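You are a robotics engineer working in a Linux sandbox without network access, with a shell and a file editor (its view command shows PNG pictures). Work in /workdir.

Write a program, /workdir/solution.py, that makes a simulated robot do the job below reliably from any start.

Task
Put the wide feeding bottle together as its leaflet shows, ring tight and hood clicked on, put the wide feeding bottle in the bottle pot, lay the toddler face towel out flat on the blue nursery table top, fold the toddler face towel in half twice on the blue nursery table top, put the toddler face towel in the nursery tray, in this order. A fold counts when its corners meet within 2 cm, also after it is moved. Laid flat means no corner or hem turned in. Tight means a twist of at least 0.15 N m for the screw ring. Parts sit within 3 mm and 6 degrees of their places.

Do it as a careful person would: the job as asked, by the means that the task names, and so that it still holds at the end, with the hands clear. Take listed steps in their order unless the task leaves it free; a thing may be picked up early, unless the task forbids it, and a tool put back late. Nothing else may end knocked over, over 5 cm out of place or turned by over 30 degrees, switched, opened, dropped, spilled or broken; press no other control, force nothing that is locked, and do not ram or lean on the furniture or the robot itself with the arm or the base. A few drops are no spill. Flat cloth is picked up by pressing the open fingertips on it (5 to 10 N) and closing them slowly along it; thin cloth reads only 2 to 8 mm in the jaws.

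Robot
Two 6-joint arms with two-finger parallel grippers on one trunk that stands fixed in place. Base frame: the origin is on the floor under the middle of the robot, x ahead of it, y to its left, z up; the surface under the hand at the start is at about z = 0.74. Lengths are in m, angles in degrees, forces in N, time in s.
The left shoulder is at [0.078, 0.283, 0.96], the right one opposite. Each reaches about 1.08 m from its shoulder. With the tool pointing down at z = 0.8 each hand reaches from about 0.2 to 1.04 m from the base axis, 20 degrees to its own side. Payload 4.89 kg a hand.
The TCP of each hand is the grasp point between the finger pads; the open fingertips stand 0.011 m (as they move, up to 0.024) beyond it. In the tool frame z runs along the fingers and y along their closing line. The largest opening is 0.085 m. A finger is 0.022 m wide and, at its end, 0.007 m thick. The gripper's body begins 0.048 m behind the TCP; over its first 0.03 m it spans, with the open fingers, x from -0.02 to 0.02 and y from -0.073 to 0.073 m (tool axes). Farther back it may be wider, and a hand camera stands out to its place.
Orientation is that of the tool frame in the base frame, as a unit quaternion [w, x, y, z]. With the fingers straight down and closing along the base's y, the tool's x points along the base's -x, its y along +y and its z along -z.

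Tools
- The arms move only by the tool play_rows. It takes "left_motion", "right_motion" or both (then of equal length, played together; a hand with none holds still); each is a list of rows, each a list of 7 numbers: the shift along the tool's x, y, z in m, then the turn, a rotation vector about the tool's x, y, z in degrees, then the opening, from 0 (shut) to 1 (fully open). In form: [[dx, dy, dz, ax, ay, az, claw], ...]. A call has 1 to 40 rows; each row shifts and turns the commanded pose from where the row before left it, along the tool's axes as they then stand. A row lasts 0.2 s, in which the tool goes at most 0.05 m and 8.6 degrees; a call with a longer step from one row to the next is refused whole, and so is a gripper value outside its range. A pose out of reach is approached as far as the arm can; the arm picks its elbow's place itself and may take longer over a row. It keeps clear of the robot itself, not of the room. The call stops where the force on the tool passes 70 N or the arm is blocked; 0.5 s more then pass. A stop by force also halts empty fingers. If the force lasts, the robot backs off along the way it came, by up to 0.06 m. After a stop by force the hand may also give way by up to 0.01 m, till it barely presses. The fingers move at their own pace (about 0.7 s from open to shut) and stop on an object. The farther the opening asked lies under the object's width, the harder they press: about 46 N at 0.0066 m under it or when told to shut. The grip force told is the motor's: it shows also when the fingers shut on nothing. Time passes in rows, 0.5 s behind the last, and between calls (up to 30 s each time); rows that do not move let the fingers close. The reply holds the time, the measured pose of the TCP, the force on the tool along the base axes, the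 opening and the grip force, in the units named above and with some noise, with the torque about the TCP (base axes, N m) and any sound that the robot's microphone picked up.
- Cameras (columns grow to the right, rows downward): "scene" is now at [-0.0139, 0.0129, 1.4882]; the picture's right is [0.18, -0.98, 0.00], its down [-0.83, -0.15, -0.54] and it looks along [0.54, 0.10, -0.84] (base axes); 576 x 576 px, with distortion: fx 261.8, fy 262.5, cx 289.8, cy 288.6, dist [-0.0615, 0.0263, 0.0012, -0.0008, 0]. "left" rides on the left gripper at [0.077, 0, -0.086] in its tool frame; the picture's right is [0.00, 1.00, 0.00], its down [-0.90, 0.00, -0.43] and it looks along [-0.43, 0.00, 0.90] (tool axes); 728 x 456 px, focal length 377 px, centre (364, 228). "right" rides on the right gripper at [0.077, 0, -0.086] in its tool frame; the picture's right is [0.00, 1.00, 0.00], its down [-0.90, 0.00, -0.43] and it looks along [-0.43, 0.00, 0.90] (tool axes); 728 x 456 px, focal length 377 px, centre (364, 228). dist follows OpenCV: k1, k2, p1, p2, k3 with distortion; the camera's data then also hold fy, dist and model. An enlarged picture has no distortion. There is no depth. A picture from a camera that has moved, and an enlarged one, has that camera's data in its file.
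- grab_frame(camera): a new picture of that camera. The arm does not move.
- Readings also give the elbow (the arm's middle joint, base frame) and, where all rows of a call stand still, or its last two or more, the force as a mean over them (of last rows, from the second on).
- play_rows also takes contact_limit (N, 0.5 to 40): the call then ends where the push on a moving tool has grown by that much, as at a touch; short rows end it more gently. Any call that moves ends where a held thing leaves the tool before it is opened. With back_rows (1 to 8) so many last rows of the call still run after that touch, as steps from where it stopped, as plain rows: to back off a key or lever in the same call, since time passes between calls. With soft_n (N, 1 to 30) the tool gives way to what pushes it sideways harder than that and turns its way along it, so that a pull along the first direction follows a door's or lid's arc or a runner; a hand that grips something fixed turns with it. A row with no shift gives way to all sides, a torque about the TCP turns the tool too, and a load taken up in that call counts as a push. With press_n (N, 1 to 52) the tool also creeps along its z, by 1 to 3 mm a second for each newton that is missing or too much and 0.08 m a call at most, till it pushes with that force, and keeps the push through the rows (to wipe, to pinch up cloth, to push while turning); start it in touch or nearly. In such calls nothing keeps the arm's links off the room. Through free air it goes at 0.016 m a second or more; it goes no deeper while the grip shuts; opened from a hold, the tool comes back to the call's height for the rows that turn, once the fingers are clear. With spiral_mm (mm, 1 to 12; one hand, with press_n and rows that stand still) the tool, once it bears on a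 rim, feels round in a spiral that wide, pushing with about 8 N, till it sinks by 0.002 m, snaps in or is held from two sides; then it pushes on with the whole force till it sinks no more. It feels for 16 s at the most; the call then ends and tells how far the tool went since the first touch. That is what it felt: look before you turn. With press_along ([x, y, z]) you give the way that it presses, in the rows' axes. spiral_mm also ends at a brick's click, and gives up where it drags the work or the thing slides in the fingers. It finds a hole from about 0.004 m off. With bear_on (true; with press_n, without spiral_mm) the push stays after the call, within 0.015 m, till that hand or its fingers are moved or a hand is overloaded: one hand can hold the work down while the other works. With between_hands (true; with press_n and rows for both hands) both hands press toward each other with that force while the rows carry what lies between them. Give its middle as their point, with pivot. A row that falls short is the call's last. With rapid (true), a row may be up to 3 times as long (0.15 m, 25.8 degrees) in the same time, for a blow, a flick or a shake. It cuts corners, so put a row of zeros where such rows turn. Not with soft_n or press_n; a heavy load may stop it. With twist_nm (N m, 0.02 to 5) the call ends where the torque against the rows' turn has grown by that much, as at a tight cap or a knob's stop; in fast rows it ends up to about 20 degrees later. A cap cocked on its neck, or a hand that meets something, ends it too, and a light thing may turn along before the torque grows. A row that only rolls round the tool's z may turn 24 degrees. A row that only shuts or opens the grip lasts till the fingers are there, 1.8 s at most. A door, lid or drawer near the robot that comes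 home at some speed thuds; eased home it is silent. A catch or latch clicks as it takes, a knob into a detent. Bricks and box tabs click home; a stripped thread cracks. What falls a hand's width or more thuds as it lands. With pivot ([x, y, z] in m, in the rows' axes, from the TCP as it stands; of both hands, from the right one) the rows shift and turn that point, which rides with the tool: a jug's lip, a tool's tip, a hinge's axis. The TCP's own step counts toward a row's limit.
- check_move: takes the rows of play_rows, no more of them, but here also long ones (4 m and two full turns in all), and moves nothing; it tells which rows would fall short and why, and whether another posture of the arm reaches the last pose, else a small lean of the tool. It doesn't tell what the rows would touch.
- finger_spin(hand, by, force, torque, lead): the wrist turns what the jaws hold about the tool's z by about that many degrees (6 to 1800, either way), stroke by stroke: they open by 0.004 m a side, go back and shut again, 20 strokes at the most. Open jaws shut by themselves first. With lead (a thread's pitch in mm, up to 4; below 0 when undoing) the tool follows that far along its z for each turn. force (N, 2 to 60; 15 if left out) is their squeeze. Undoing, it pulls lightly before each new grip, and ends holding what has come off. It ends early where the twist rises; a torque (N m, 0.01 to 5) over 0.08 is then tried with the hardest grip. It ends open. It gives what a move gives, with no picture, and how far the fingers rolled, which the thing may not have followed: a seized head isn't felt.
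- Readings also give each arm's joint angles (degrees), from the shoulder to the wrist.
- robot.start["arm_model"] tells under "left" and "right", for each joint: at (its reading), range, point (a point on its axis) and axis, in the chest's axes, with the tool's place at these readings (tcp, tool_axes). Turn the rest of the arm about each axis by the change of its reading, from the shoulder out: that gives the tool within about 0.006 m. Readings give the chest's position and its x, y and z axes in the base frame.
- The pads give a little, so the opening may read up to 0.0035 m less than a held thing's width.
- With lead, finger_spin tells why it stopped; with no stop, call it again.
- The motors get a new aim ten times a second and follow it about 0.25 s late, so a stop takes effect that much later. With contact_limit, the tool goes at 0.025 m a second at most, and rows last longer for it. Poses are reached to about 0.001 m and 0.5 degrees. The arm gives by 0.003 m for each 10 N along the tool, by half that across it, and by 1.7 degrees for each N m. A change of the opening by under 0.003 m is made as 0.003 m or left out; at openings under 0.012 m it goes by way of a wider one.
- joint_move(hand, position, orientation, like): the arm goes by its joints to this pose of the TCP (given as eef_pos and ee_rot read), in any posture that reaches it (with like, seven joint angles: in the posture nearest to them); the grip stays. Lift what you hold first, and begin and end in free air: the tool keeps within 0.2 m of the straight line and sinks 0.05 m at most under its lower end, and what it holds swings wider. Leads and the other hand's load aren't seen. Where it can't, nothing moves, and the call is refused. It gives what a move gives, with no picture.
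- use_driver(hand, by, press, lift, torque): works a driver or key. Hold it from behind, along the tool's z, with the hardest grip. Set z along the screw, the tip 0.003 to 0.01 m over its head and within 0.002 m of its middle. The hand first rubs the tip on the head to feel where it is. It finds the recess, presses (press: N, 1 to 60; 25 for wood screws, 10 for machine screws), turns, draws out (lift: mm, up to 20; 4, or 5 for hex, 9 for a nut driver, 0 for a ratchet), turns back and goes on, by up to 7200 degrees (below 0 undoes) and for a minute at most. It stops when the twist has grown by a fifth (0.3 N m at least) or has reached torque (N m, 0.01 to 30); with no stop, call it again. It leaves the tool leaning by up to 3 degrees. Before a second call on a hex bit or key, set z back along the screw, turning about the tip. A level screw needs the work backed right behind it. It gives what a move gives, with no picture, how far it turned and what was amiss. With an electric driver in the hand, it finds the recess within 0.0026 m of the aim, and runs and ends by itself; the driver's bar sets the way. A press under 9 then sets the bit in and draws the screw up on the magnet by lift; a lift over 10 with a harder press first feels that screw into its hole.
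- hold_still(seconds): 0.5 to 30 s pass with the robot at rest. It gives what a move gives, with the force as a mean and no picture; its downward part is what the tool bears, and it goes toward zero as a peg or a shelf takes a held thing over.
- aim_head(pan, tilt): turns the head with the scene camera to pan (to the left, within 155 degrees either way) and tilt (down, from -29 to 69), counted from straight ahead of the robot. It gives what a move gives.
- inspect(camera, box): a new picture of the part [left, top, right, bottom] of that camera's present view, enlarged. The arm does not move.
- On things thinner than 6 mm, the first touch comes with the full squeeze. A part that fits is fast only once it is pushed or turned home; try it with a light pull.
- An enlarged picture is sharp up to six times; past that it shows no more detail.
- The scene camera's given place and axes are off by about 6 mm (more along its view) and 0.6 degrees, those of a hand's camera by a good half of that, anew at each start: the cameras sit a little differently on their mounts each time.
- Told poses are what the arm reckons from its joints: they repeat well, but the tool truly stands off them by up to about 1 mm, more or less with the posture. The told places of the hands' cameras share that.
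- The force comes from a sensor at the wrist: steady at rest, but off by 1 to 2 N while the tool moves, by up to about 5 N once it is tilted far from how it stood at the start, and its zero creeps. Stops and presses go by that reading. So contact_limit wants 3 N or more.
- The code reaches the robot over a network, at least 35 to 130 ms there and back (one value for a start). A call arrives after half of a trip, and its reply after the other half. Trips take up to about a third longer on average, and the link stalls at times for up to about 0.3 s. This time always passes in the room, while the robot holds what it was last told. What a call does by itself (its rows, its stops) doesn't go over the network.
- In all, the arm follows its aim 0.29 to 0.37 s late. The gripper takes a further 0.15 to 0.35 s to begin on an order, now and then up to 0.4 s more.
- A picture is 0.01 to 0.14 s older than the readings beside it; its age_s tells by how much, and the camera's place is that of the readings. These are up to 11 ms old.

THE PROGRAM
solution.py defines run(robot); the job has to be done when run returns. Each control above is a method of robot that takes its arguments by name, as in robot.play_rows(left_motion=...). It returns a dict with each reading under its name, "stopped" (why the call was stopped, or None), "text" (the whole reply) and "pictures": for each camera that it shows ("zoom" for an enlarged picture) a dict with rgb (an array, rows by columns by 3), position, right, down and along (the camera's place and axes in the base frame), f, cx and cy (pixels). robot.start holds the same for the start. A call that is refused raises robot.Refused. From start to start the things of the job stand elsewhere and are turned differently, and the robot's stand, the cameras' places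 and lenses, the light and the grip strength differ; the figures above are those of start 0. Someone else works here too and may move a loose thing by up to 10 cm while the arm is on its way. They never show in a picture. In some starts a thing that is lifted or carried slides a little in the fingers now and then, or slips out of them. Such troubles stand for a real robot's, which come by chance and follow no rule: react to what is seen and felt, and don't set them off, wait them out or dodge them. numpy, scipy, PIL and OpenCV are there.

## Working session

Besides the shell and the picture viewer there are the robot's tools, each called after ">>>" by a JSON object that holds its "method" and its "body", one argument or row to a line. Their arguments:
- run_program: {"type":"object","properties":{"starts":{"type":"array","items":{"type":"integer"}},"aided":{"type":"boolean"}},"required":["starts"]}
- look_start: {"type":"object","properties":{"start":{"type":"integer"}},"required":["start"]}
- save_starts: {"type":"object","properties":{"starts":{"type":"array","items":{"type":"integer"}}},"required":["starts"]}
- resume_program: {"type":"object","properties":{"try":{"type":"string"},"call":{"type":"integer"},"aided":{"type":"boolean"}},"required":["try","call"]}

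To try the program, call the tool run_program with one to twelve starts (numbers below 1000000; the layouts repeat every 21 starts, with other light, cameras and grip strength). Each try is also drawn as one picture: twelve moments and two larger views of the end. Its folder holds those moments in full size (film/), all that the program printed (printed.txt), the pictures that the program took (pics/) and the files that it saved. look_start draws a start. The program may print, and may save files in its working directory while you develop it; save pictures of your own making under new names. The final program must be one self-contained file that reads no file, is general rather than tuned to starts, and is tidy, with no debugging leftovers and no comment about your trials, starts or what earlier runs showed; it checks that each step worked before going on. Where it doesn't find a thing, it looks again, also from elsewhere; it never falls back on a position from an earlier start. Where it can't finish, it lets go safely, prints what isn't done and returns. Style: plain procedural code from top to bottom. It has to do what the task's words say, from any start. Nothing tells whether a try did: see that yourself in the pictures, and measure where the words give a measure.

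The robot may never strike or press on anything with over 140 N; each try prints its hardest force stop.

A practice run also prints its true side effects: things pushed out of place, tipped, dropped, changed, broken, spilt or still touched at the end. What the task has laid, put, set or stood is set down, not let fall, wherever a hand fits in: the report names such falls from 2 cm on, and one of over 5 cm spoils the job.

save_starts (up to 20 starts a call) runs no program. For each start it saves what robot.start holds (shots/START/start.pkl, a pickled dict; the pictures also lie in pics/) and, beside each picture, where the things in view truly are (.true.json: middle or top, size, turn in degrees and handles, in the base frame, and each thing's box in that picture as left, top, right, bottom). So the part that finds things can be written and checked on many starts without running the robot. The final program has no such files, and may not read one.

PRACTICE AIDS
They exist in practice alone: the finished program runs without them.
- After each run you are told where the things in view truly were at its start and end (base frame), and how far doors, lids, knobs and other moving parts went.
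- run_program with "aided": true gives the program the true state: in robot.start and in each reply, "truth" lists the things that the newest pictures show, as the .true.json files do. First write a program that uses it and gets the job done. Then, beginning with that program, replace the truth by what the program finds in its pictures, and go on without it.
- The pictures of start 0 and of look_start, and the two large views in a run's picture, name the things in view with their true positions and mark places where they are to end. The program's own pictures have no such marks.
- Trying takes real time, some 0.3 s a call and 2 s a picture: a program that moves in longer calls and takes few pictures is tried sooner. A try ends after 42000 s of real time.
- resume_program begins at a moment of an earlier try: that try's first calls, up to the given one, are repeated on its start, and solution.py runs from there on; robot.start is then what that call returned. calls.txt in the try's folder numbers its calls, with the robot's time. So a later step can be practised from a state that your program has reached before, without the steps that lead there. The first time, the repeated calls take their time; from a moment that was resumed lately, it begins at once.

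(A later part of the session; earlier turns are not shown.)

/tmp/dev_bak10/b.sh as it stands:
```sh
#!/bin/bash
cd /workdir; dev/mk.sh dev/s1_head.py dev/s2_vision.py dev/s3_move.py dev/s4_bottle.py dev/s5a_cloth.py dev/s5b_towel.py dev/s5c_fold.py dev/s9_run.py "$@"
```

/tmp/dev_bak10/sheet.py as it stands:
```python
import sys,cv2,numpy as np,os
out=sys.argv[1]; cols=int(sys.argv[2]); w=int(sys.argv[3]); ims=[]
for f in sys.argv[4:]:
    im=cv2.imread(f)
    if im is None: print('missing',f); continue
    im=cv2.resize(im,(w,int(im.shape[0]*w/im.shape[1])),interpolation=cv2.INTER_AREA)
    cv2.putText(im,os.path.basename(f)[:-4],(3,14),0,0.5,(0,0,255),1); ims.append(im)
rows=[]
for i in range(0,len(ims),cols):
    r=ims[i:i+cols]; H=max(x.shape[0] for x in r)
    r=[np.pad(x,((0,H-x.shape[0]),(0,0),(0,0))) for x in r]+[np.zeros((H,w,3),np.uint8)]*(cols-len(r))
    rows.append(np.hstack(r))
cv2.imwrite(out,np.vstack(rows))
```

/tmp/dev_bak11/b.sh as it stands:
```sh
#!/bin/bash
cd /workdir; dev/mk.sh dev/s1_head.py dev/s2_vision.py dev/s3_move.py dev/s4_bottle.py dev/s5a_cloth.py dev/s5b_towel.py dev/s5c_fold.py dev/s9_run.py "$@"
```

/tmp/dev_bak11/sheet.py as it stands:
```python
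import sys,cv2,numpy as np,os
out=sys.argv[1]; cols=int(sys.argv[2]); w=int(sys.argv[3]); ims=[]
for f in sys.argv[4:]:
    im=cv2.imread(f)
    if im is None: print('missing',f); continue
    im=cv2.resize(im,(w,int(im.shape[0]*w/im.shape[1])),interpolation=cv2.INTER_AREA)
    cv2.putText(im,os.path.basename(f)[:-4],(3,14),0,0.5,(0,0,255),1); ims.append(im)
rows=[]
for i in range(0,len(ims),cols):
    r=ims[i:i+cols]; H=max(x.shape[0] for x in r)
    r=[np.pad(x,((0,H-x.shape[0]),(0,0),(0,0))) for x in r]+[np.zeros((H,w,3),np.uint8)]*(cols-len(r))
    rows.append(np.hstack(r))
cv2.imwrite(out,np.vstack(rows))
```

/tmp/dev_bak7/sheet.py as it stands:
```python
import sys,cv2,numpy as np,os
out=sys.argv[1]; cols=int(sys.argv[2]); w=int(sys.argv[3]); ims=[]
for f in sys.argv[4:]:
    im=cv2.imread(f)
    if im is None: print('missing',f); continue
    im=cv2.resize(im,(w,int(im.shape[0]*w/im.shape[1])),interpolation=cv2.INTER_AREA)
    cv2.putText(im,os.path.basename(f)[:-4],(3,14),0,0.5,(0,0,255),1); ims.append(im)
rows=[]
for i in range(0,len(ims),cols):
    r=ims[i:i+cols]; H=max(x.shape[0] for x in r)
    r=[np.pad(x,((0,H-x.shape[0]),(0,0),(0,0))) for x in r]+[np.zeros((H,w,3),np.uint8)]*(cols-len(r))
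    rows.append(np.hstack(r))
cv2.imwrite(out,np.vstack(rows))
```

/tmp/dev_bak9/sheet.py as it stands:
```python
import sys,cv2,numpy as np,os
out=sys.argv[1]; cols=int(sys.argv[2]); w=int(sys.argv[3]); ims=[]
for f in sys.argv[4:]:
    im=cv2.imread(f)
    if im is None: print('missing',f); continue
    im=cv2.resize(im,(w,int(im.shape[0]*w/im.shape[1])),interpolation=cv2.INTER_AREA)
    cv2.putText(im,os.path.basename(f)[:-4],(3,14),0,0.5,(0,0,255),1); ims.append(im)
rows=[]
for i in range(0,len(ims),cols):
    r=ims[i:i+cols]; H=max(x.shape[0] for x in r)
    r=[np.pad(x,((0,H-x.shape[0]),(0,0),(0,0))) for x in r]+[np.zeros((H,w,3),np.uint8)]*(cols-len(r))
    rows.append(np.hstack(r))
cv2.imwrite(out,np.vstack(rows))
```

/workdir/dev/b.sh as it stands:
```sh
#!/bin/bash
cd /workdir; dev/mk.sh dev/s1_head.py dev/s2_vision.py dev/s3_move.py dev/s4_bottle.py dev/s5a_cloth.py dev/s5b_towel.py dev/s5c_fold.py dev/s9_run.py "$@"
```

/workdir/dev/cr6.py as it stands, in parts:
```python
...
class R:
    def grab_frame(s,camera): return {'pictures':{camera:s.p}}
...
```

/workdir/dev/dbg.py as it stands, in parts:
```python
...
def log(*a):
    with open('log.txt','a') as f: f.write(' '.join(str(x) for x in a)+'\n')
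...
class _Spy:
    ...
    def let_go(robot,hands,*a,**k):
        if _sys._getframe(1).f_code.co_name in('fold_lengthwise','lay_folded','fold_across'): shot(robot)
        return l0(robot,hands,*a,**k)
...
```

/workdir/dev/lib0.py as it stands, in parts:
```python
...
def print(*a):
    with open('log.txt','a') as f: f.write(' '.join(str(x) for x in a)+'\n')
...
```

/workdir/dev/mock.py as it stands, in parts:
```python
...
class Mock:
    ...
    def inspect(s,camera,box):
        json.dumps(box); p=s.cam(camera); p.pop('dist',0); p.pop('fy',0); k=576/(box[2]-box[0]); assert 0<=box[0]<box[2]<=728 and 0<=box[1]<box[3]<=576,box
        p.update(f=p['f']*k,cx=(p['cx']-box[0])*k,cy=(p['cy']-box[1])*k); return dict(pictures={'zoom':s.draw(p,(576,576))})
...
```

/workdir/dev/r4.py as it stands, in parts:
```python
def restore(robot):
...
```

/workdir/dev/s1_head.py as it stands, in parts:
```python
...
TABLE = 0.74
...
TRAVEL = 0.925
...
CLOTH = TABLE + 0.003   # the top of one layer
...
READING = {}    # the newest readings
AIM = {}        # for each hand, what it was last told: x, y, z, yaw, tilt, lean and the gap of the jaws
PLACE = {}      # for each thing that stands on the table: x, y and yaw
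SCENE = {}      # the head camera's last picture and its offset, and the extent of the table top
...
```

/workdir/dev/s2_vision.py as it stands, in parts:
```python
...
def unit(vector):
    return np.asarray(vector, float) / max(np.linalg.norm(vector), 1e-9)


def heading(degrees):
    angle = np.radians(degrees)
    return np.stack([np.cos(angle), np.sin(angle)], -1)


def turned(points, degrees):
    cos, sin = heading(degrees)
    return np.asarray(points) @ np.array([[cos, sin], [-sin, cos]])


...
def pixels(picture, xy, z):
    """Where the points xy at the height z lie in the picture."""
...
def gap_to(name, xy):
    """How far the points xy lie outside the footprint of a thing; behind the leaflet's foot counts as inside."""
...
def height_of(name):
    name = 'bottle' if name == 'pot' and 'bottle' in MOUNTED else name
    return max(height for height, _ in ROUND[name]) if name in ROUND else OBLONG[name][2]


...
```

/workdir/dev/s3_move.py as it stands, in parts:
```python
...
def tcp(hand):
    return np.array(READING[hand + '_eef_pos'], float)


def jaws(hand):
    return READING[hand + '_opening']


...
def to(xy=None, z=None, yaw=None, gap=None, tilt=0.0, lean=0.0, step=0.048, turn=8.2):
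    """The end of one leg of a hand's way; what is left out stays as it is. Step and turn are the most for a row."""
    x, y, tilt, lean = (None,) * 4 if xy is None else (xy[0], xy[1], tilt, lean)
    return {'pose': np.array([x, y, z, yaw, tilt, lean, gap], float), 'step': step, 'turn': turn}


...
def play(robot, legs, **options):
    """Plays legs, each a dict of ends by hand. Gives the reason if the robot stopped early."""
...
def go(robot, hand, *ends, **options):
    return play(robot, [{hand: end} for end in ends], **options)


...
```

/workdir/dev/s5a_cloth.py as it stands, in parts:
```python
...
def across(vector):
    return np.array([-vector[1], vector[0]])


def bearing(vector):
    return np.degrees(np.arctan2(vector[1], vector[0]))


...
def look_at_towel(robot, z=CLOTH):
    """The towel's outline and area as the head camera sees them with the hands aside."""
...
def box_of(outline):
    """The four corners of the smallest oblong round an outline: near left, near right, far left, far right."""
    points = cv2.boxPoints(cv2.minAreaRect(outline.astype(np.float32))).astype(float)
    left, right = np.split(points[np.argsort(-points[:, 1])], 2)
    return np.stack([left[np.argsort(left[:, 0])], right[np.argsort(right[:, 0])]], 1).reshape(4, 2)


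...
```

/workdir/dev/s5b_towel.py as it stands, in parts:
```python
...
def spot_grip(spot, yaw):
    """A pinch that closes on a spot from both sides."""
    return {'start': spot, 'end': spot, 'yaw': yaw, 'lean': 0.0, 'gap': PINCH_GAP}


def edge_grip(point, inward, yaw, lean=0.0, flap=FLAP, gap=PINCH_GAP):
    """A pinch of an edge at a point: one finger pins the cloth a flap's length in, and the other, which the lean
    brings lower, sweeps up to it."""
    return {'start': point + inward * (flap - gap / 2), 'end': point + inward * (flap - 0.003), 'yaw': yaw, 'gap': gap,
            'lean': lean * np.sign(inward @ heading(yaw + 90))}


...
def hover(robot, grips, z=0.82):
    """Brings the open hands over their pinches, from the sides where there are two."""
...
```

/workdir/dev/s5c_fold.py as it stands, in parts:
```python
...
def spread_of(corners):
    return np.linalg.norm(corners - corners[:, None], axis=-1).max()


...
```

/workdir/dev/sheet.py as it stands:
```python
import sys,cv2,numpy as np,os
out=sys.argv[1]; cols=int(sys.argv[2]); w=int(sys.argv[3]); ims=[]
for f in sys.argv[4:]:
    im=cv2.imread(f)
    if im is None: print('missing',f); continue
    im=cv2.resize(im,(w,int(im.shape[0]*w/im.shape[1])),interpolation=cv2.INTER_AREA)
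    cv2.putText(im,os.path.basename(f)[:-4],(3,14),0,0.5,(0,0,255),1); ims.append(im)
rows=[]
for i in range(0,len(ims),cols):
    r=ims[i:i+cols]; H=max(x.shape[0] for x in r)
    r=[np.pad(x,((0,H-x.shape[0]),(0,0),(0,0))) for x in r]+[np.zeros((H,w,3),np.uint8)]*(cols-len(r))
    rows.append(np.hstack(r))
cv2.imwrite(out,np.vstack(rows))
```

View /tmp/a.png

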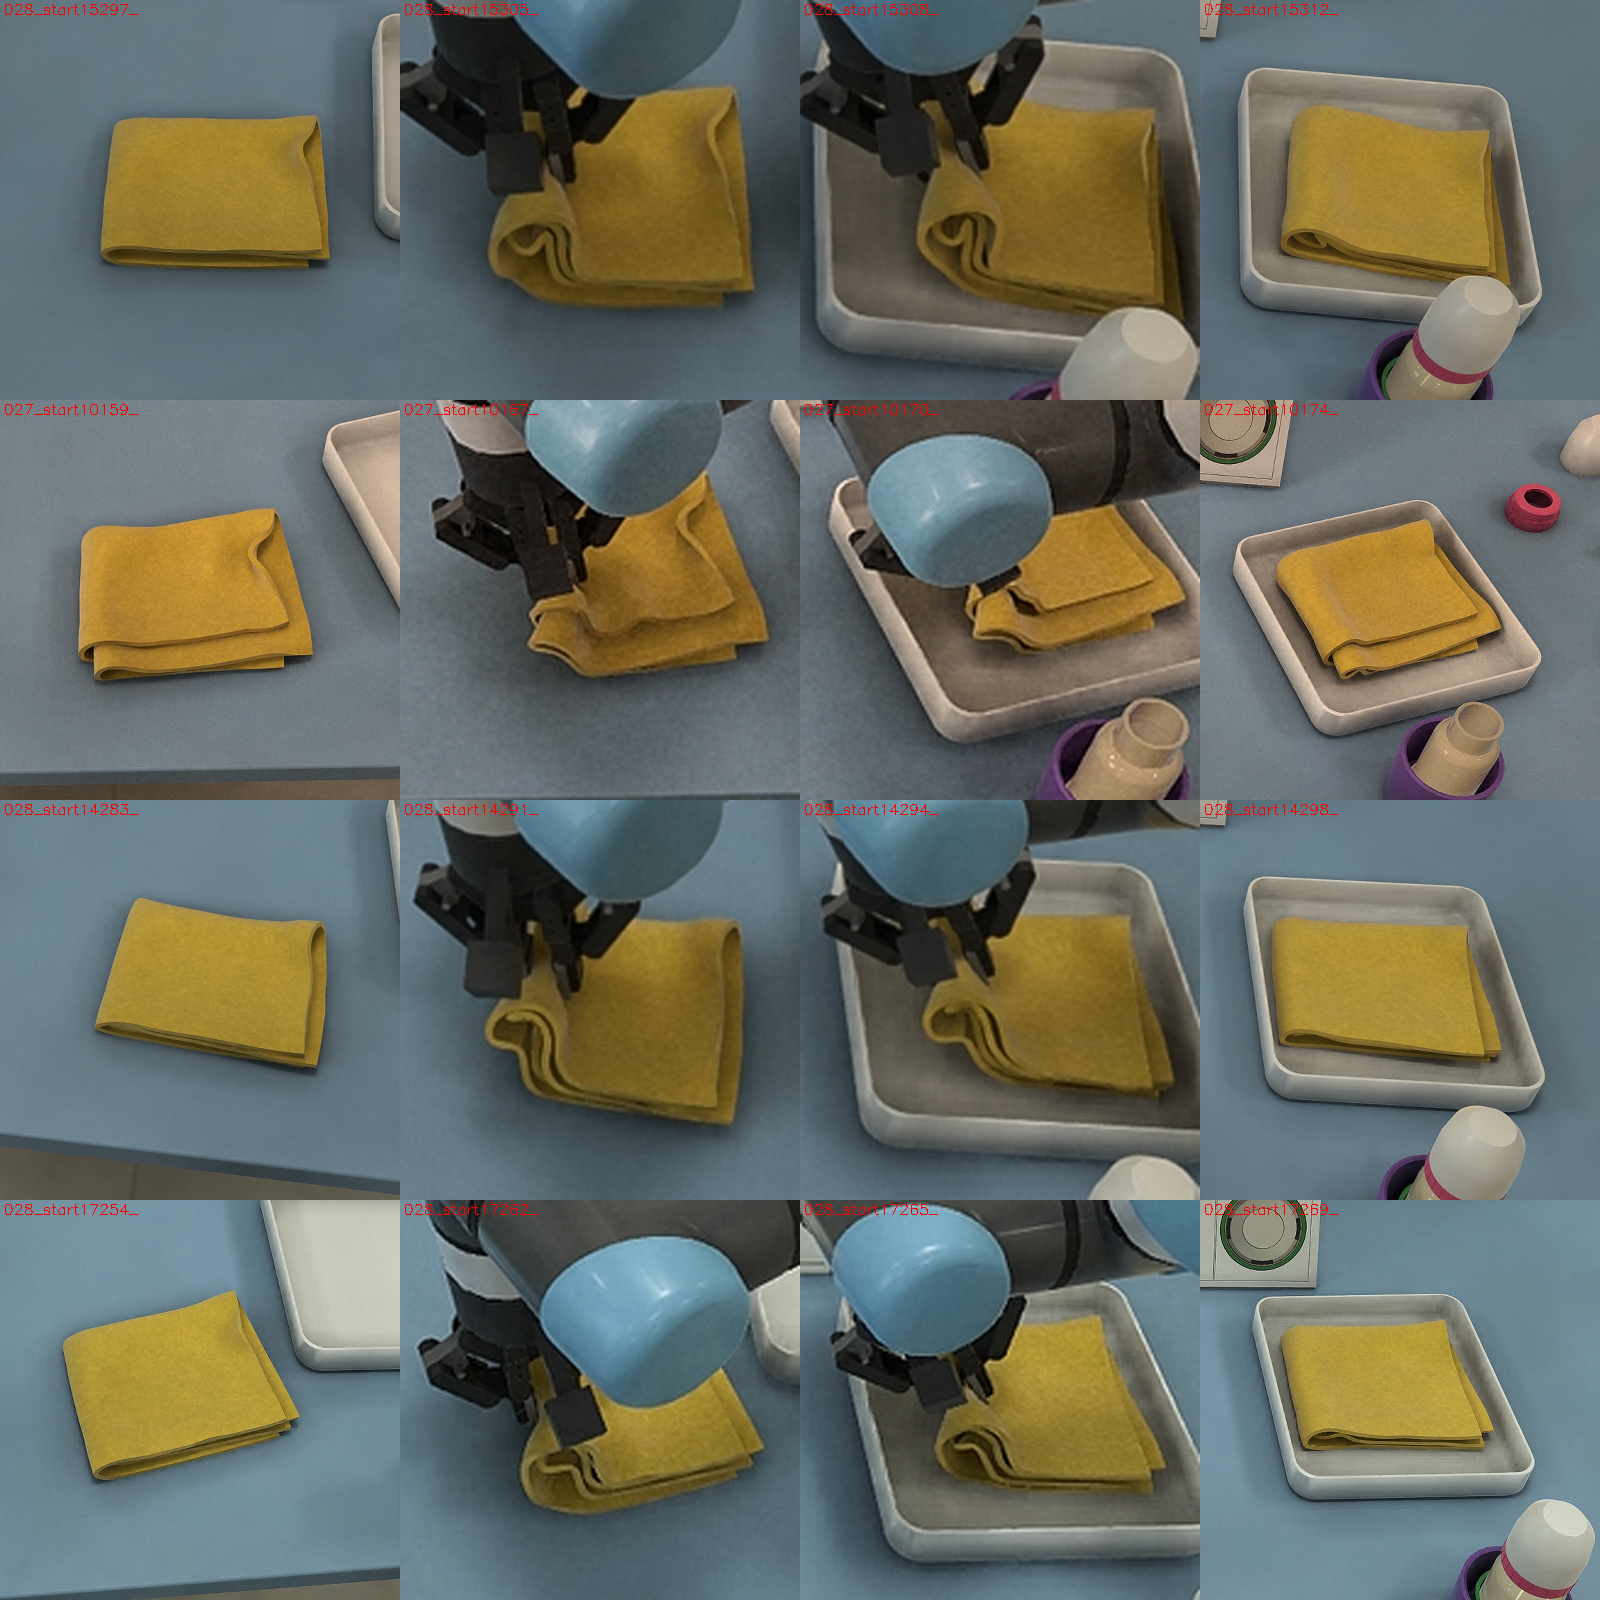

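```bash
cd /workdir; cat dev/rs.py dev/mk.sh; for s in 14 15 17; do grep -n -E "grip_folded|folded_box" runs/028_start$s/log.txt | head -4 | cut -c1-150; done; sed -n '290,300p' runs/028_start15/calls.txt | cut -c1-200; grep -E "^#(29[0-9]|30[0-9]) " runs/028_start15/log.txt | cut -c1-170
```

```text
"""rs.py rundir call -> code of restore(robot) for a resume in the towel stage"""
import sys,glob,pickle,numpy as np,os
sys.path.insert(0,'/workdir/dev'); import lay
G=lay.G; d,call=sys.argv[1],int(sys.argv[2]); sid=int(d.rstrip('/').split('start')[-1])
fs=sorted(glob.glob(d+'/*_*.pkl'),key=lambda f:abs(int(os.path.basename(f).split('_')[0])-call-0.5))
x=pickle.load(open(fs[0],'rb'))[2]
sh=x.get('shift')
if sh is None:
    st=pickle.load(open(f'/workdir/shots/{sid}/start.pkl','rb')); G['READING'].update(st); sh={}
    for h in G['HANDS']:
        G['AIM'][h]=G['measured_pose'](h,[0,0,0,0,0,0,.085]); sh[h]=G['camera_shift'](st['pictures'][h],h)
L=lambda v:f'np.array({np.round(v,5).tolist()})'
print('\ndef restore(robot):\n    READING.update(robot.start)')
print('    for h in HANDS: AIM[h]=measured_pose(h,[0,0,0,-60*SIDE[h],0,0,jaws(h) if jaws(h)>0.03 else 0])')
for h in sh: print(f'    SCENE[{h!r}]={L(sh[h])}')
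print(f"    SCENE['offset']={L(x['offset'])}")
for n,p in x['PLACE'].items(): print(f'    PLACE[{n!r}]={L(p)}')
print("    MOUNTED.extend(ROUND); ROUND['pot']+=[(0.16,0.0125),(0.13,0.025)]; SCENE['middle']=(PLACE['tray'][:2]+PLACE['basket'][:2])/2-(0.04,0)")
lay.load(sid%21); print(f"    SCENE['edge']={L(x.get('edge',G['SCENE']['edge']))}")
#!/bin/bash
cd /workdir; cat "$@" > solution.py; python3 -m py_compile solution.py
339:#259 PIC 259_s_look_at_towel_folded_box
341:#260 PIC 260_s_look_at_towel_folded_box
374:#282 PIC 282_s_look_at_towel_folded_box
376:#283 PIC 283_s_look_at_towel_folded_box
354:#273 PIC 273_s_look_at_towel_folded_box
356:#274 PIC 274_s_look_at_towel_folded_box
389:#296 PIC 296_s_look_at_towel_folded_box
391:#297 PIC 297_s_look_at_towel_folded_box
300:#232 PIC 232_s_look_at_towel_folded_box
302:#233 PIC 233_s_look_at_towel_folded_box
332:#253 PIC 253_s_look_at_towel_folded_box
334:#254 PIC 254_s_look_at_towel_folded_box
290 539.4 s play_rows
291 540.6 s play_rows
292 540.8 s inspect
293 543.6 s play_rows
294 543.7 s grab_frame
295 546.7 s play_rows
296 546.8 s grab_frame
297 547.2 s inspect
298 550.0 s play_rows
299 551.6 s play_rows
300 553.8 s play_rows
#290 539s swing_over:1462<fold_across<do_towel L(550.2,-31.9,810.4) o6.3 F(0.1,0.3,0.3)  
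#291 541s fold_across:1544<do_towel<experiment L(550.4,-33,790.6) o6.3 F(0.4,-0.4,1.4)  
#292 PIC 292_s_let_go_fold_across towel (486,-81,747) (495,-93,754) (483,-52,797) (504,3,765) open 0.26
#293 544s let_go:1165<let_go<fold_across L(550.4,-33.1,923.7) o65.7 F(0.3,-0.1,-0.2)  
#294 PIC 294_l_stacked_corners_fold_across towel (486,-81,743) (495,-93,749) (489,-96,754) (490,-88,762) open 0.27
#295 547s park:380<survey<look_at_towel L(450.1,519.1,1061.5) o65.7 F(0,-0.4,0.3)  
#296 PIC 296_s_look_at_towel_folded_box
#297 PIC 297_s_look_at_towel_folded_box
#298 550s hover:1138<grip_folded<put_in_tray R(532.5,69,939.4) o85.1 F(-0.3,0.2,-0.4)  
#299 552s hover:1141<grip_folded<put_in_tray R(533.2,69,829.5) o85.1 F(-0.7,1.1,0.3)  
#300 554s pinch:1148<pinch<grip_folded R(533.2,68.9,779.4) o85.1 F(-0.7,0.6,0.8)  
#301 556s pinch:1152<pinch<grip_folded R(533.8,66.1,767.8) o85.1 F(-1,0.9,0.5) T(-11,-15,1) {'press_n': 7} 
#302 558s pinch:1152<pinch<grip_folded R(533.8,65,758.7) o85.5 F(-1.9,1,5.4) T(6,-8,3) {'press_n': 7} 
#303 561s pinch:1157<pinch<grip_folded R(539.2,29,774) o13.9 F(-0.6,3.7,7.5) T(-24,1,-6) {'press_n': 7} 
#304 563s pinch:1158<pinch<grip_folded R(538.4,27.3,786.2) o13.2 F(-0.3,0.5,-0.4)  
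#305 PIC 305_s_pinch_grip_folded
#306 572s lay_folded:1562<put_in_tray<do_towel R(637.8,-244.3,820.8) o11.9 F(-0.1,-0.1,-0.5)  
#307 574s lay_folded:1562<put_in_tray<do_towel R(636.9,-193.4,790.4) o11.9 F(-0.8,-0.2,0.2)  
#308 PIC 308_s_let_go_lay_folded towel (565,-330,748) (563,-310,754) (567,-315,760) (567,-307,766) open 0.23
#309 577s let_go:1165<let_go<lay_folded R(636,-171.9,925.5) o39.9 F(-0.5,1.6,-0.1)  
```

```bash
cd /workdir; cp -r dev /tmp/dev_bak12; python3 dev/rs.py runs/028_start15 297 > dev/r15.py; cat dev/r15.py
cat > dev/x7.py <<'E'
def close_shot(robot,xy,z=0.77,h=48):
    u,v=pixels(SCENE['picture'],np.array(xy[:2]),z); robot.inspect(camera='scene',box=[int(u-h),int(v-h),int(u+h),int(v+h)])
def pinch2(robot, grips, low):
    if play(robot, [{hand: to(grip['start'], yaw=grip['yaw'], lean=grip['lean']) for hand, grip in grips.items()},
                    {hand: to(z=low, step=0.012) for hand in grips}]):
        return False
    for _ in range(3):
        play(robot, [{hand: to() for hand in grips}] * 6, press_n=7)
        if all(READING[hand + '_contact_force'][2] > 4 for hand in grips):
            break
    closing = [{hand: to(grip['start'] + (grip['end'] - grip['start']) * part, gap=grip['gap'] * (1 - part),
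                         lean=grip['lean']+np.sign(grip['lean'])*grip.get('scoop',0)*part) for hand, grip in grips.items()} for part in (*np.linspace(0, 1, 9), 1)]
    play(robot, closing, press_n=7)
    play(robot, [{hand: to(z=tcp(hand)[2] + 0.012, step=0.008) for hand in grips}, {hand: to() for hand in grips}])
    return all(map(has_cloth, grips))
def lay2(robot, length, middle, yaw, lean=28, drag=0.02, floor=TABLE+0.004):
    back, hang, lean = heading(yaw + 90), length - 0.03, lean * np.sign(AIM['right'][5])
    end = middle + back * (length / 2 - 0.046)
    start, high = end - back * (hang + drag), TABLE + hang + 0.08
    if 'pot' in PLACE and gap_to('pot', np.linspace(AIM['right'][:2], start, 20)).min() < 0.09:
        high = TABLE + hang + height_of('bottle') + 0.03
    go(robot, 'right', to(AIM['right'][:2] - heading(AIM['right'][3] + 90) * hang / 2, TABLE + hang, lean=AIM['right'][5], step=0.015),
       to(z=high, step=0.03), to(start, high, yaw, lean=lean, step=0.03), to(), to())
    close_shot(robot,tcp('right'),high-0.08,60)
    go(robot,'right', to(z=floor + hang + 0.006, step=0.015),
       to(start + 0.03 * back, floor + hang - 0.019, lean=lean, step=0.015), to(end, floor + 0.046, lean=lean, step=0.015), to())
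    close_shot(robot,middle)
    let_go(robot, ['right'], 0.04)
def own_frame(robot,tag):
    box=box_of(look_at_towel(robot,CLOTH+0.01)[0]); t=robot.r.grab_frame(camera='scene')['truth']
    c=[np.array(q['own_corners']) for q in t if 'own_corners' in q][0]
    way=unit((box[1::2]-box[::2]).sum(0)); c=c[SCENE.setdefault('order',np.argsort(c[:,2]))]
    o=(c[:,:2]-c[0,:2])@np.array([way,-across(way)]).T*1000
    msg=f"{tag} "+' '.join('(%3.0f,%3.0f)'%tuple(v) for v in o[1:])+' spread %.0f'%spread_of(o)+f" z {(c[:,2]*1000).round()} box {(1000*np.linalg.norm(box[[2,1]]-box[0],axis=1)).round()}"
    log('RESULT',msg); print(msg); return box
def transfer(robot,box,to_tray,lean0=10,scoop=0,flap=.06,gap=.085,**lay):
    left, right = box[::2].mean(0), box[1::2].mean(0); way=unit(right-left)
    grip = edge_grip(left, way, bearing(across(right - left)), lean0, flap, gap); grip['scoop']=scoop
    grip['end']=grip['end']-way*0.024*np.sin(np.radians(scoop))
    hover(robot, {'right': grip}, 0.83)
    pinch2(robot, {'right': grip}, TABLE + 0.04); print('jaws',jaws('right'),'z',tcp('right')[2])
    close_shot(robot,(left+right)/2)
    yaw=(PLACE['tray'][2] + 45) % 90 - 45 if to_tray else bearing(across(way))
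    lay2(robot,np.linalg.norm(right-left),PLACE['tray'][:2] if to_tray else (left+right)/2,yaw,floor=TABLE+0.004*to_tray,**lay)
E
cat > dev/x7a.py <<'E'
def experiment(robot):
    restore(robot)
    box=own_frame(robot,'start')
    transfer(robot,box,False,scoop=18); box=own_frame(robot,'scoop18 table')
    transfer(robot,box,True,scoop=18); box=own_frame(robot,'scoop18 tray')
E
dev/b.sh dev/dbg.py dev/r15.py dev/x7.py dev/x7a.py
```

```text
def restore(robot):
    READING.update(robot.start)
    for h in HANDS: AIM[h]=measured_pose(h,[0,0,0,-60*SIDE[h],0,0,jaws(h) if jaws(h)>0.03 else 0])
    SCENE['left']=np.array([0.0015, 0.0005, 0.00375])
    SCENE['right']=np.array([0.00325, -0.0005, 0.00025])
    SCENE['offset']=np.array([-0.00825, -0.0095])
    PLACE['leaflet']=np.array([0.79575, 0.1125, 3.0])
    PLACE['tray']=np.array([0.63775, -0.2355, 1.5])
    PLACE['basket']=np.array([0.61775, 0.4185, 1.5])
    PLACE['pot']=np.array([0.44333, -0.25083, 0.0])
    MOUNTED.extend(ROUND); ROUND['pot']+=[(0.16,0.0125),(0.13,0.025)]; SCENE['middle']=(PLACE['tray'][:2]+PLACE['basket'][:2])/2-(0.04,0)
    SCENE['edge']=np.array([0.33614, -0.0095, 1.0])
```

>>> {"method": "resume_program", "body": {
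  "try": "028_start15",
  "call": 295,
  "aided": true
}}

```text
start 15: the program ran to its end; ended at 609 s after 37 calls; force stops 0; side effects: none; picture: runs/029_start15/film.png
truly, at the start (base frame, m): wide feeding bottle middle [0.427, 0.046, 0.792], turned 98.0 degrees; grip sleeve middle [0.71, 0.185, 0.756], turned -36.0 degrees; air vent middle [0.622, 0.129, 0.75], turned -121.0 degrees; amber teat middle [0.545, 0.011, 0.76], turned 124.0 degrees; screw ring middle [0.629, 0.003, 0.751], turned 110.0 degrees; teat hood middle [0.725, -0.02, 0.766], turned 66.0 degrees; toddler face towel middle [0.58, 0.422, 0.765], its own corners [[0.661, 0.452, 0.775], [0.67, 0.382, 0.749], [0.652, 0.403, 0.756], [0.5, 0.51, 0.766]], 27% lying open; blue nursery table top top [0.705, 0.1, 0.74], turned -90.0 degrees; nursery tray top [0.635, -0.233, 0.744], turned -88.0 degrees; nursery tray middle [0.635, -0.233, 0.757], turned -88.0 degrees; bottle pot middle [0.441, -0.247, 0.77], turned -63.0 degrees; small towel basket middle [0.617, 0.412, 0.762], turned -88.0 degrees
truly, at the end (base frame, m): wide feeding bottle middle [0.44, -0.248, 0.796], turned 114.0 degrees; grip sleeve middle [0.441, -0.248, 0.771], turned -16.0 degrees; air vent middle [0.44, -0.248, 0.847], turned -109.0 degrees; amber teat middle [0.441, -0.248, 0.874], turned 139.0 degrees; screw ring middle [0.44, -0.248, 0.849], turned 158.0 degrees; teat hood middle [0.44, -0.248, 0.875], turned -24.0 degrees; toddler face towel middle [0.637, -0.239, 0.757], its own corners [[0.565, -0.321, 0.748], [0.574, -0.318, 0.753], [0.583, -0.323, 0.761], [0.577, -0.309, 0.766]], 26% lying open; blue nursery table top top [0.705, 0.1, 0.74], turned -90.0 degrees; nursery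 tray top [0.635, -0.233, 0.744], turned -88.0 degrees; small towel basket middle [0.617, 0.412, 0.762], turned -89.0 degrees; bottle pot middle [0.441, -0.247, 0.77], turned -63.0 degrees
start ( 13, -7) ( 15, -1) (  7, -3) spread 15 z [743. 749. 754. 762.] box [155. 179.]
jaws 0.0125 z 0.7849
scoop18 table ( 17,-18) ( 22,-24) ( 11,-21) spread 33 z [746. 746. 755. 763.] box [177. 180.]
jaws 0.0129 z 0.7843
scoop18 tray ( -3, -9) (  2,-18) (-12,-12) spread 18 z [748. 753. 761. 766.] box [173. 177.]
```

```bash
cd /workdir; ls runs/029_start15/*.jpg; cut -c1-150 runs/029_start15/log.txt | grep -v -E "survey|look_at"; python3 dev/sheet.py /tmp/a.png 4 480 runs/029_start15/*_s_{close,trans,lay,own,look}*.jpg 2>/dev/null; python3 dev/sheet.py /tmp/a.png 5 380 $(ls runs/029_start15/*.jpg | grep -v -E "00[12]_")
```

```text
runs/029_start15/001_s_look_at_towel_own_frame.jpg
runs/029_start15/002_s_look_at_towel_own_frame.jpg
runs/029_start15/010_s_transfer_experiment.jpg
runs/029_start15/012_s_lay2_transfer.jpg
runs/029_start15/014_s_lay2_transfer.jpg
runs/029_start15/017_s_look_at_towel_own_frame.jpg
runs/029_start15/018_s_look_at_towel_own_frame.jpg
runs/029_start15/026_s_transfer_experiment.jpg
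runs/029_start15/028_s_lay2_transfer.jpg
runs/029_start15/030_s_lay2_transfer.jpg
runs/029_start15/033_s_look_at_towel_own_frame.jpg
runs/029_start15/034_s_look_at_towel_own_frame.jpg
    box_of 155.2,179 fill 0.93
RESULT start ( 13, -7) ( 15, -1) (  7, -3) spread 15 z [743. 749. 754. 762.] box [155. 179.]
#3 550s hover:1138<transfer<experiment R(533.9,68.5,938.4) o85.1 F(-0.6,0.5,0.3)  
#4 552s hover:1141<transfer<experiment R(534.9,67.9,828.6) o85.1 F(-0.7,1.1,0.4)  
#5 554s pinch2:1758<transfer<experiment R(535.2,68.1,778.3) o85.1 F(-1.1,0.3,0.8)  
#6 556s pinch2:1762<transfer<experiment R(535.4,65.2,766.8) o85.1 F(-0.9,0.9,0.4) T(-12,-14,1) {'press_n': 7} 
#7 558s pinch2:1762<transfer<experiment R(535.6,64.2,758.5) o85.5 F(-2.6,1.1,6.7) T(19,-9,2) {'press_n': 7} 
#8 561s pinch2:1767<transfer<experiment R(539.2,37.6,771.6) o12.9 F(0,1.6,4.8) T(2,9,-7) {'press_n': 7} 
#9 562s pinch2:1768<transfer<experiment R(538.3,36.7,784.9) o12.5 F(-0.2,0.3,0.5)  
#10 PIC 010_s_transfer_experiment towel (484,-81,743) (493,-92,749) (487,-95,754) (488,-87,762) open 0.22
#11 566s lay2:1776<transfer<experiment R(559.3,-126,971) o12.5 F(0.2,0.3,0.1)  
#12 PIC 012_s_lay2_transfer towel (474,-125,849) (491,-155,839) (495,-171,846) (494,-174,863) open 0.12
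#13 572s lay2:1779<transfer<experiment R(538,39.5,786) o12.5 F(-0.4,-0.1,-0.2)  
#14 PIC 014_s_lay2_transfer towel (458,-70,746) (477,-86,746) (484,-91,754) (480,-81,763) open 0.23
#15 575s let_go:1165<lay2<transfer R(535.2,60,925.7) o40.3 F(-0.7,0.8,-0.5)  
    box_of 176.5,180.4 fill 0.86
RESULT scoop18 table ( 17,-18) ( 22,-24) ( 11,-21) spread 33 z [746. 746. 755. 763.] box [177. 180.]
#19 580s hover:1138<transfer<experiment R(532.8,72.8,940.8) o84.8 F(-1.2,-0.1,0)  
#20 582s hover:1141<transfer<experiment R(533.1,72.4,830.2) o84.8 F(-0.6,1.2,0.3)  
#21 584s pinch2:1758<transfer<experiment R(533.4,72.1,780.7) o84.8 F(-0.5,0.2,0.4)  
#22 586s pinch2:1762<transfer<experiment R(533.3,69.9,764.3) o84.8 F(-0.4,0.5,0.4) T(-6,-10,1) {'press_n': 7} 
#23 588s pinch2:1762<transfer<experiment R(533.3,68.5,758.6) o85.5 F(-3,1.8,6.6) T(12,-5,4) {'press_n': 7} 
#24 591s pinch2:1767<transfer<experiment R(535.2,41.5,771) o12.9 F(-0.5,1.9,3.6) T(-1,-9,2) {'press_n': 7} 
#25 592s pinch2:1768<transfer<experiment R(534.8,40.8,784.3) o12.9 F(-0.2,0.6,0.3)  
#26 PIC 026_s_transfer_experiment towel (460,-73,746) (479,-88,746) (486,-92,755) (482,-81,763) open 0.24
#27 599s lay2:1776<transfer<experiment R(642,-361.7,972) o12.9 F(-0.1,0.5,-0.8)  
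#28 PIC 028_s_lay2_transfer towel (571,-368,830) (581,-383,834) (592,-399,839) (585,-403,861) open 0.11
#29 604s lay2:1779<transfer<experiment R(637.2,-191.4,790.6) o12.5 F(-1.5,0.1,0.3)  
#30 PIC 030_s_lay2_transfer towel (565,-320,748) (574,-318,753) (583,-322,761) (577,-309,766) open 0.22
#31 607s let_go:1165<lay2<transfer R(636.8,-170.6,926.3) o40.3 F(-1,0.9,0.5)  
    box_of 173.3,177.3 fill 0.90
RESULT scoop18 tray ( -3, -9) (  2,-18) (-12,-12) spread 18 z [748. 753. 761. 766.] box [173. 177.]
END wall 5079
missing runs/029_start15/*_s_close*.jpg
missing runs/029_start15/*_s_own*.jpg
```

View /tmp/a.png

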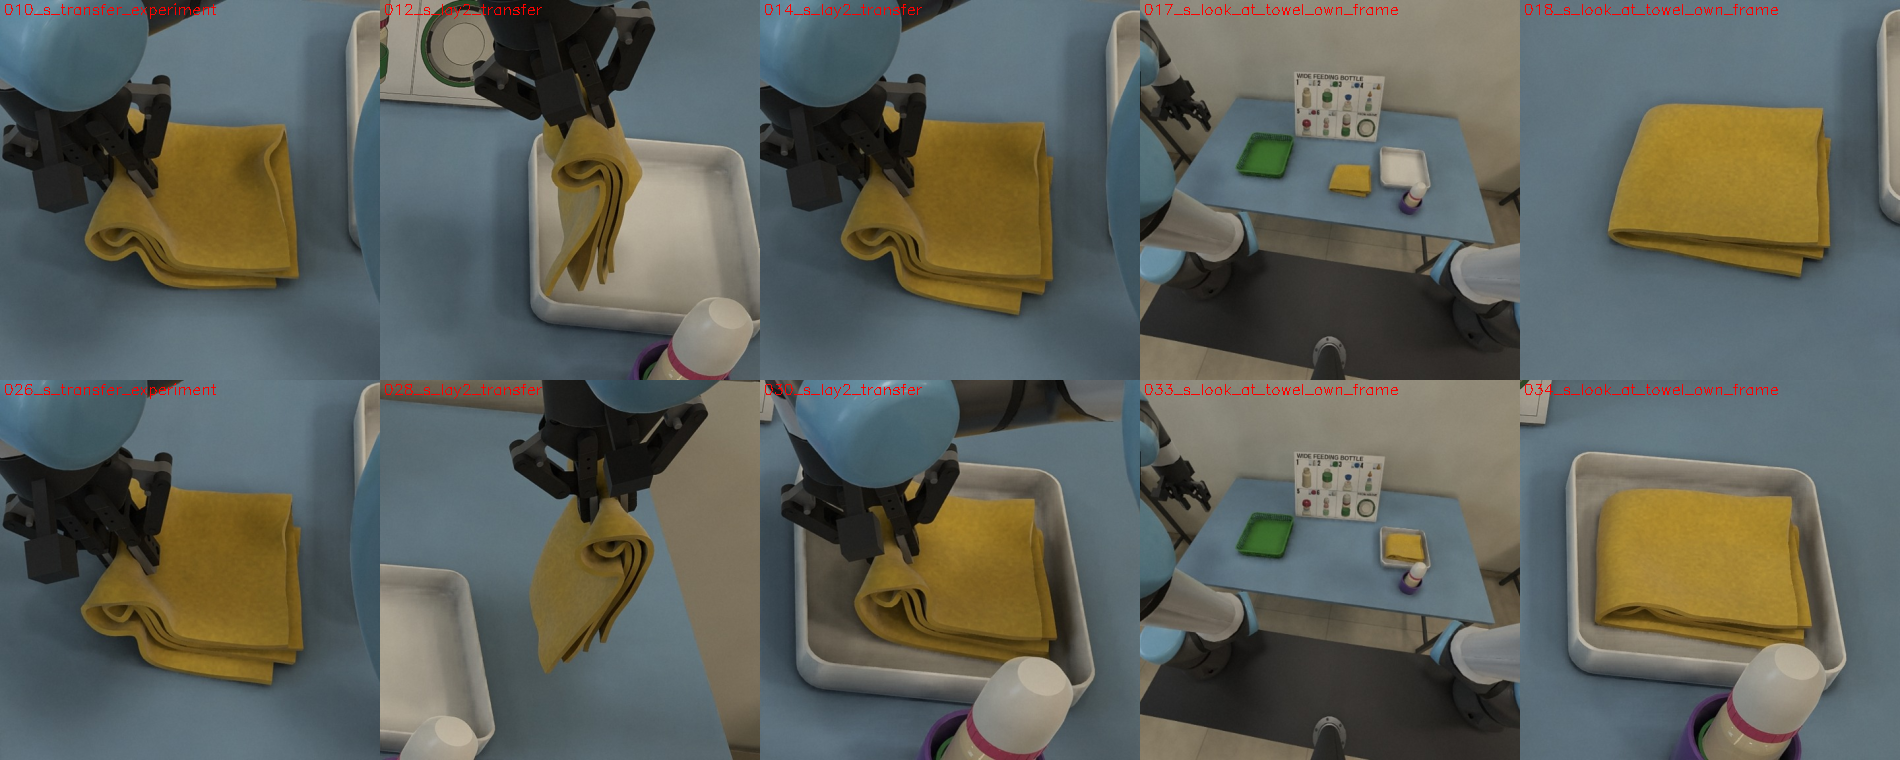

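```bash
cd /workdir
cat >> dev/x7.py <<'E'
def ridge(robot,box,to_tray,u=0.5,v=0.5,gap=.085,along=True,press=7,high=0.13,rel=.085,slow=5):
    left, right = box[::2].mean(0), box[1::2].mean(0); way=unit(right-left); mid=(left+right)/2
    spot=left+u*(right-left)+(v-.5)*(box[2]-box[0]); yaw=bearing(across(way))
    grip=dict(spot_grip(spot,yaw+90*along),gap=gap)
    hover(robot, {'right': grip}, 0.83)
    go(robot,'right',to(z=TABLE+0.036,step=0.012))
    for _ in range(3):
        go(robot,'right',*[to()]*6,press_n=press)
        if READING['right_contact_force'][2]>0.6*press: break
    go(robot,'right',*[to(gap=gap*(1-p)) for p in (*np.linspace(0,1,9),1)],press_n=press)
    z0=tcp('right')[2]; print('jaws',jaws('right'),'z',z0)
    close_shot(robot,mid)
    tyaw=(PLACE['tray'][2] + 45) % 90 - 45 if to_tray else yaw
    target=(PLACE['tray'][:2] if to_tray else mid+(0.01,0))+turned(spot-mid,tyaw-yaw)
    go(robot,'right',to(z=z0+0.02,step=0.008),to(z=TABLE+high,step=0.02),to(target,yaw=tyaw+90*along,step=0.03),to(),to())
    close_shot(robot,target,TABLE+high-0.04,55)
    go(robot,'right',to(z=z0+0.004*to_tray+0.003,step=0.01),to())
    close_shot(robot,target)
    go(robot,'right',*[to(gap=rel*p) for p in np.linspace(0.3,1,slow)],to(z=z0+0.05,step=0.015),to(z=TRAVEL))
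E
cat > dev/x7a.py <<'E'
def experiment(robot):
    restore(robot)
    box=own_frame(robot,'start')
    ridge(robot,box,False); box=own_frame(robot,'ridge centre table')
E
dev/b.sh dev/dbg.py dev/r15.py dev/x7.py dev/x7a.py
```

```text
(no output)
```

>>> {"method": "resume_program", "body": {
  "try": "028_start15",
  "call": 295,
  "aided": true
}}

```text
start 15: the program ran to its end; ended at 578 s after 19 calls; force stops 0; side effects: none; picture: runs/030_start15/film.png
truly, at the start (base frame, m): wide feeding bottle middle [0.427, 0.046, 0.792], turned 98.0 degrees; grip sleeve middle [0.71, 0.185, 0.756], turned -36.0 degrees; air vent middle [0.622, 0.129, 0.75], turned -121.0 degrees; amber teat middle [0.545, 0.011, 0.76], turned 124.0 degrees; screw ring middle [0.629, 0.003, 0.751], turned 110.0 degrees; teat hood middle [0.725, -0.02, 0.766], turned 66.0 degrees; toddler face towel middle [0.58, 0.422, 0.765], its own corners [[0.661, 0.452, 0.775], [0.67, 0.382, 0.749], [0.652, 0.403, 0.756], [0.5, 0.51, 0.766]], 27% lying open; blue nursery table top top [0.705, 0.1, 0.74], turned -90.0 degrees; nursery tray top [0.635, -0.233, 0.744], turned -88.0 degrees; nursery tray middle [0.635, -0.233, 0.757], turned -88.0 degrees; bottle pot middle [0.441, -0.247, 0.77], turned -63.0 degrees; small towel basket middle [0.617, 0.412, 0.762], turned -88.0 degrees
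truly, at the end (base frame, m): wide feeding bottle middle [0.44, -0.248, 0.796], turned 114.0 degrees; grip sleeve middle [0.441, -0.248, 0.771], turned -16.0 degrees; screw ring middle [0.44, -0.248, 0.849], turned 158.0 degrees; teat hood middle [0.44, -0.248, 0.875], turned -24.0 degrees; toddler face towel middle [0.547, -0.004, 0.756], its own corners [[0.499, -0.08, 0.743], [0.512, -0.091, 0.747], [0.506, -0.094, 0.752], [0.502, -0.086, 0.759]], 24% lying open; blue nursery table top top [0.705, 0.1, 0.74], turned -90.0 degrees; nursery tray top [0.635, -0.233, 0.744], turned -88.0 degrees; small towel basket middle [0.617, 0.412, 0.762], turned -89.0 degrees; bottle pot middle [0.441, -0.247, 0.77], turned -63.0 degrees
start ( 13, -7) ( 15, -1) (  7, -3) spread 15 z [743. 749. 754. 762.] box [155. 179.]
jaws 0.0165 z 0.778
ridge centre table ( 12,-12) ( 15, -6) (  6, -2) spread 17 z [743. 747. 752. 759.] box [145. 176.]
```

```bash
cd /workdir; d=$(ls -d runs/* | tail -1); cut -c1-150 $d/log.txt | grep -v -E "survey|look_at|hover"; python3 dev/sheet.py /tmp/a.png 4 420 $(ls $d/*.jpg | grep -v -E "00[12]_" | awk '/look_at/{n++; if(n%2)next}1')
```

```text
    box_of 155.2,179.1 fill 0.93
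RESULT start ( 13, -7) ( 15, -1) (  7, -3) spread 15 z [743. 749. 754. 762.] box [155. 179.]
#5 553s ridge:1804<experiment R(544.3,-3.4,775) o85.1 F(-0.7,0.8,1.1)  
#6 555s ridge:1806<experiment R(544.2,-3.5,766.8) o85.1 F(-1.1,0.5,3.2) T(-9,-13,-2) {'press_n': 7} 
#7 557s ridge:1806<experiment R(544.3,-3.1,765.3) o85.5 F(-2,-0.6,6) T(-1,-15,-1) {'press_n': 7} 
#8 563s ridge:1808<experiment R(544.5,-3.1,778) o16.5 F(-0.7,0.6,6.7) T(7,-1,-3) {'press_n': 7} 
#9 PIC 009_s_ridge_experiment towel (508,-74,743) (519,-85,750) (511,-87,757) (506,-75,760) open 0.18
#10 566s ridge:1813<experiment R(553.8,-3.4,869.8) o15.8 F(-1.2,0.8,-0.4)  
#11 PIC 011_s_ridge_experiment towel (541,-76,806) (538,-85,827) (533,-89,834) (526,-79,839) open 0.15
#12 569s ridge:1815<experiment R(555.1,-2.9,783.8) o15.8 F(-0.1,0.4,6.6)  
#13 PIC 013_s_ridge_experiment towel (523,-76,743) (534,-85,751) (529,-88,756) (523,-77,760) open 0.17
#14 575s ridge:1817<experiment R(554,-3.3,924.5) o85.1 F(-0.6,-0.1,-0.5)  
    box_of 144.8,176.3 fill 0.84
RESULT ridge centre table ( 12,-12) ( 15, -6) (  6, -2) spread 17 z [743. 747. 752. 759.] box [145. 176.]
END wall 311
```

View /tmp/a.png

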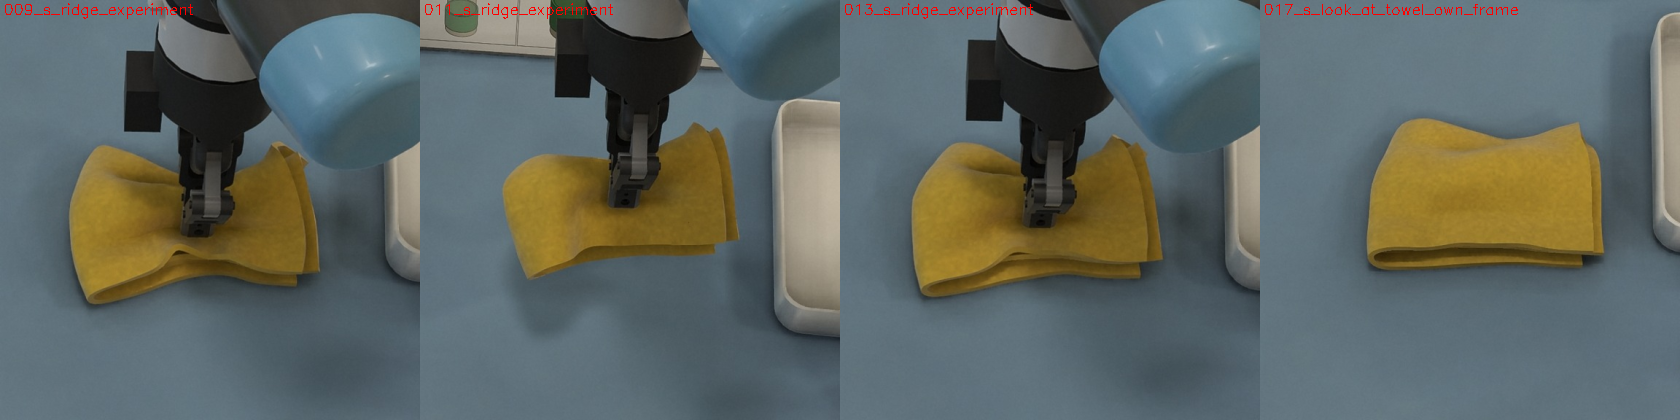

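```bash
cd /workdir
cat > dev/x7a.py <<'E'
def experiment(robot):
    restore(robot)
    box=own_frame(robot,'start')
    ridge(robot,box,False,v=0.42,u=0.55); box=own_frame(robot,'ridge v.42 u.55 table')
    ridge(robot,box,True,v=0.47,gap=.075); box=own_frame(robot,'ridge gap75 tray')
E
dev/b.sh dev/dbg.py dev/r15.py dev/x7.py dev/x7a.py
```

```text
(no output)
```

>>> {"method": "resume_program", "body": {
  "try": "028_start15",
  "call": 295,
  "aided": true
}}

```text
start 15: the program ran to its end; ended at 605 s after 34 calls; force stops 0; side effects: none; picture: runs/031_start15/film.png
truly, at the start (base frame, m): wide feeding bottle middle [0.427, 0.046, 0.792], turned 98.0 degrees; grip sleeve middle [0.71, 0.185, 0.756], turned -36.0 degrees; air vent middle [0.622, 0.129, 0.75], turned -121.0 degrees; amber teat middle [0.545, 0.011, 0.76], turned 124.0 degrees; screw ring middle [0.629, 0.003, 0.751], turned 110.0 degrees; teat hood middle [0.725, -0.02, 0.766], turned 66.0 degrees; toddler face towel middle [0.58, 0.422, 0.765], its own corners [[0.661, 0.452, 0.775], [0.67, 0.382, 0.749], [0.652, 0.403, 0.756], [0.5, 0.51, 0.766]], 27% lying open; blue nursery table top top [0.705, 0.1, 0.74], turned -90.0 degrees; nursery tray top [0.635, -0.233, 0.744], turned -88.0 degrees; nursery tray middle [0.635, -0.233, 0.757], turned -88.0 degrees; bottle pot middle [0.441, -0.247, 0.77], turned -63.0 degrees; small towel basket middle [0.617, 0.412, 0.762], turned -88.0 degrees
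truly, at the end (base frame, m): wide feeding bottle middle [0.44, -0.248, 0.796], turned 114.0 degrees; grip sleeve middle [0.441, -0.248, 0.771], turned -16.0 degrees; screw ring middle [0.44, -0.248, 0.849], turned 158.0 degrees; teat hood middle [0.44, -0.248, 0.875], turned -24.0 degrees; toddler face towel middle [0.625, -0.232, 0.767], its own corners [[0.62, -0.3, 0.747], [0.584, -0.303, 0.747], [0.579, -0.309, 0.751], [0.573, -0.301, 0.758]], 21% lying open; blue nursery table top top [0.705, 0.1, 0.74], turned -90.0 degrees; nursery tray top [0.635, -0.233, 0.744], turned -88.0 degrees; small towel basket middle [0.617, 0.412, 0.762], turned -89.0 degrees; bottle pot middle [0.441, -0.247, 0.77], turned -63.0 degrees
start ( 13, -7) ( 15, -1) (  7, -3) spread 15 z [743. 749. 754. 762.] box [155. 179.]
jaws 0.0185 z 0.7781
ridge v.42 u.55 table ( 10, 35) ( 12, 42) (  5, 44) spread 44 z [743. 743. 747. 753.] box [138. 175.]
jaws 0.0201 z 0.778
ridge gap75 tray ( -1, 36) (  4, 42) ( -5, 47) spread 47 z [747. 747. 751. 758.] box [137. 185.]
```

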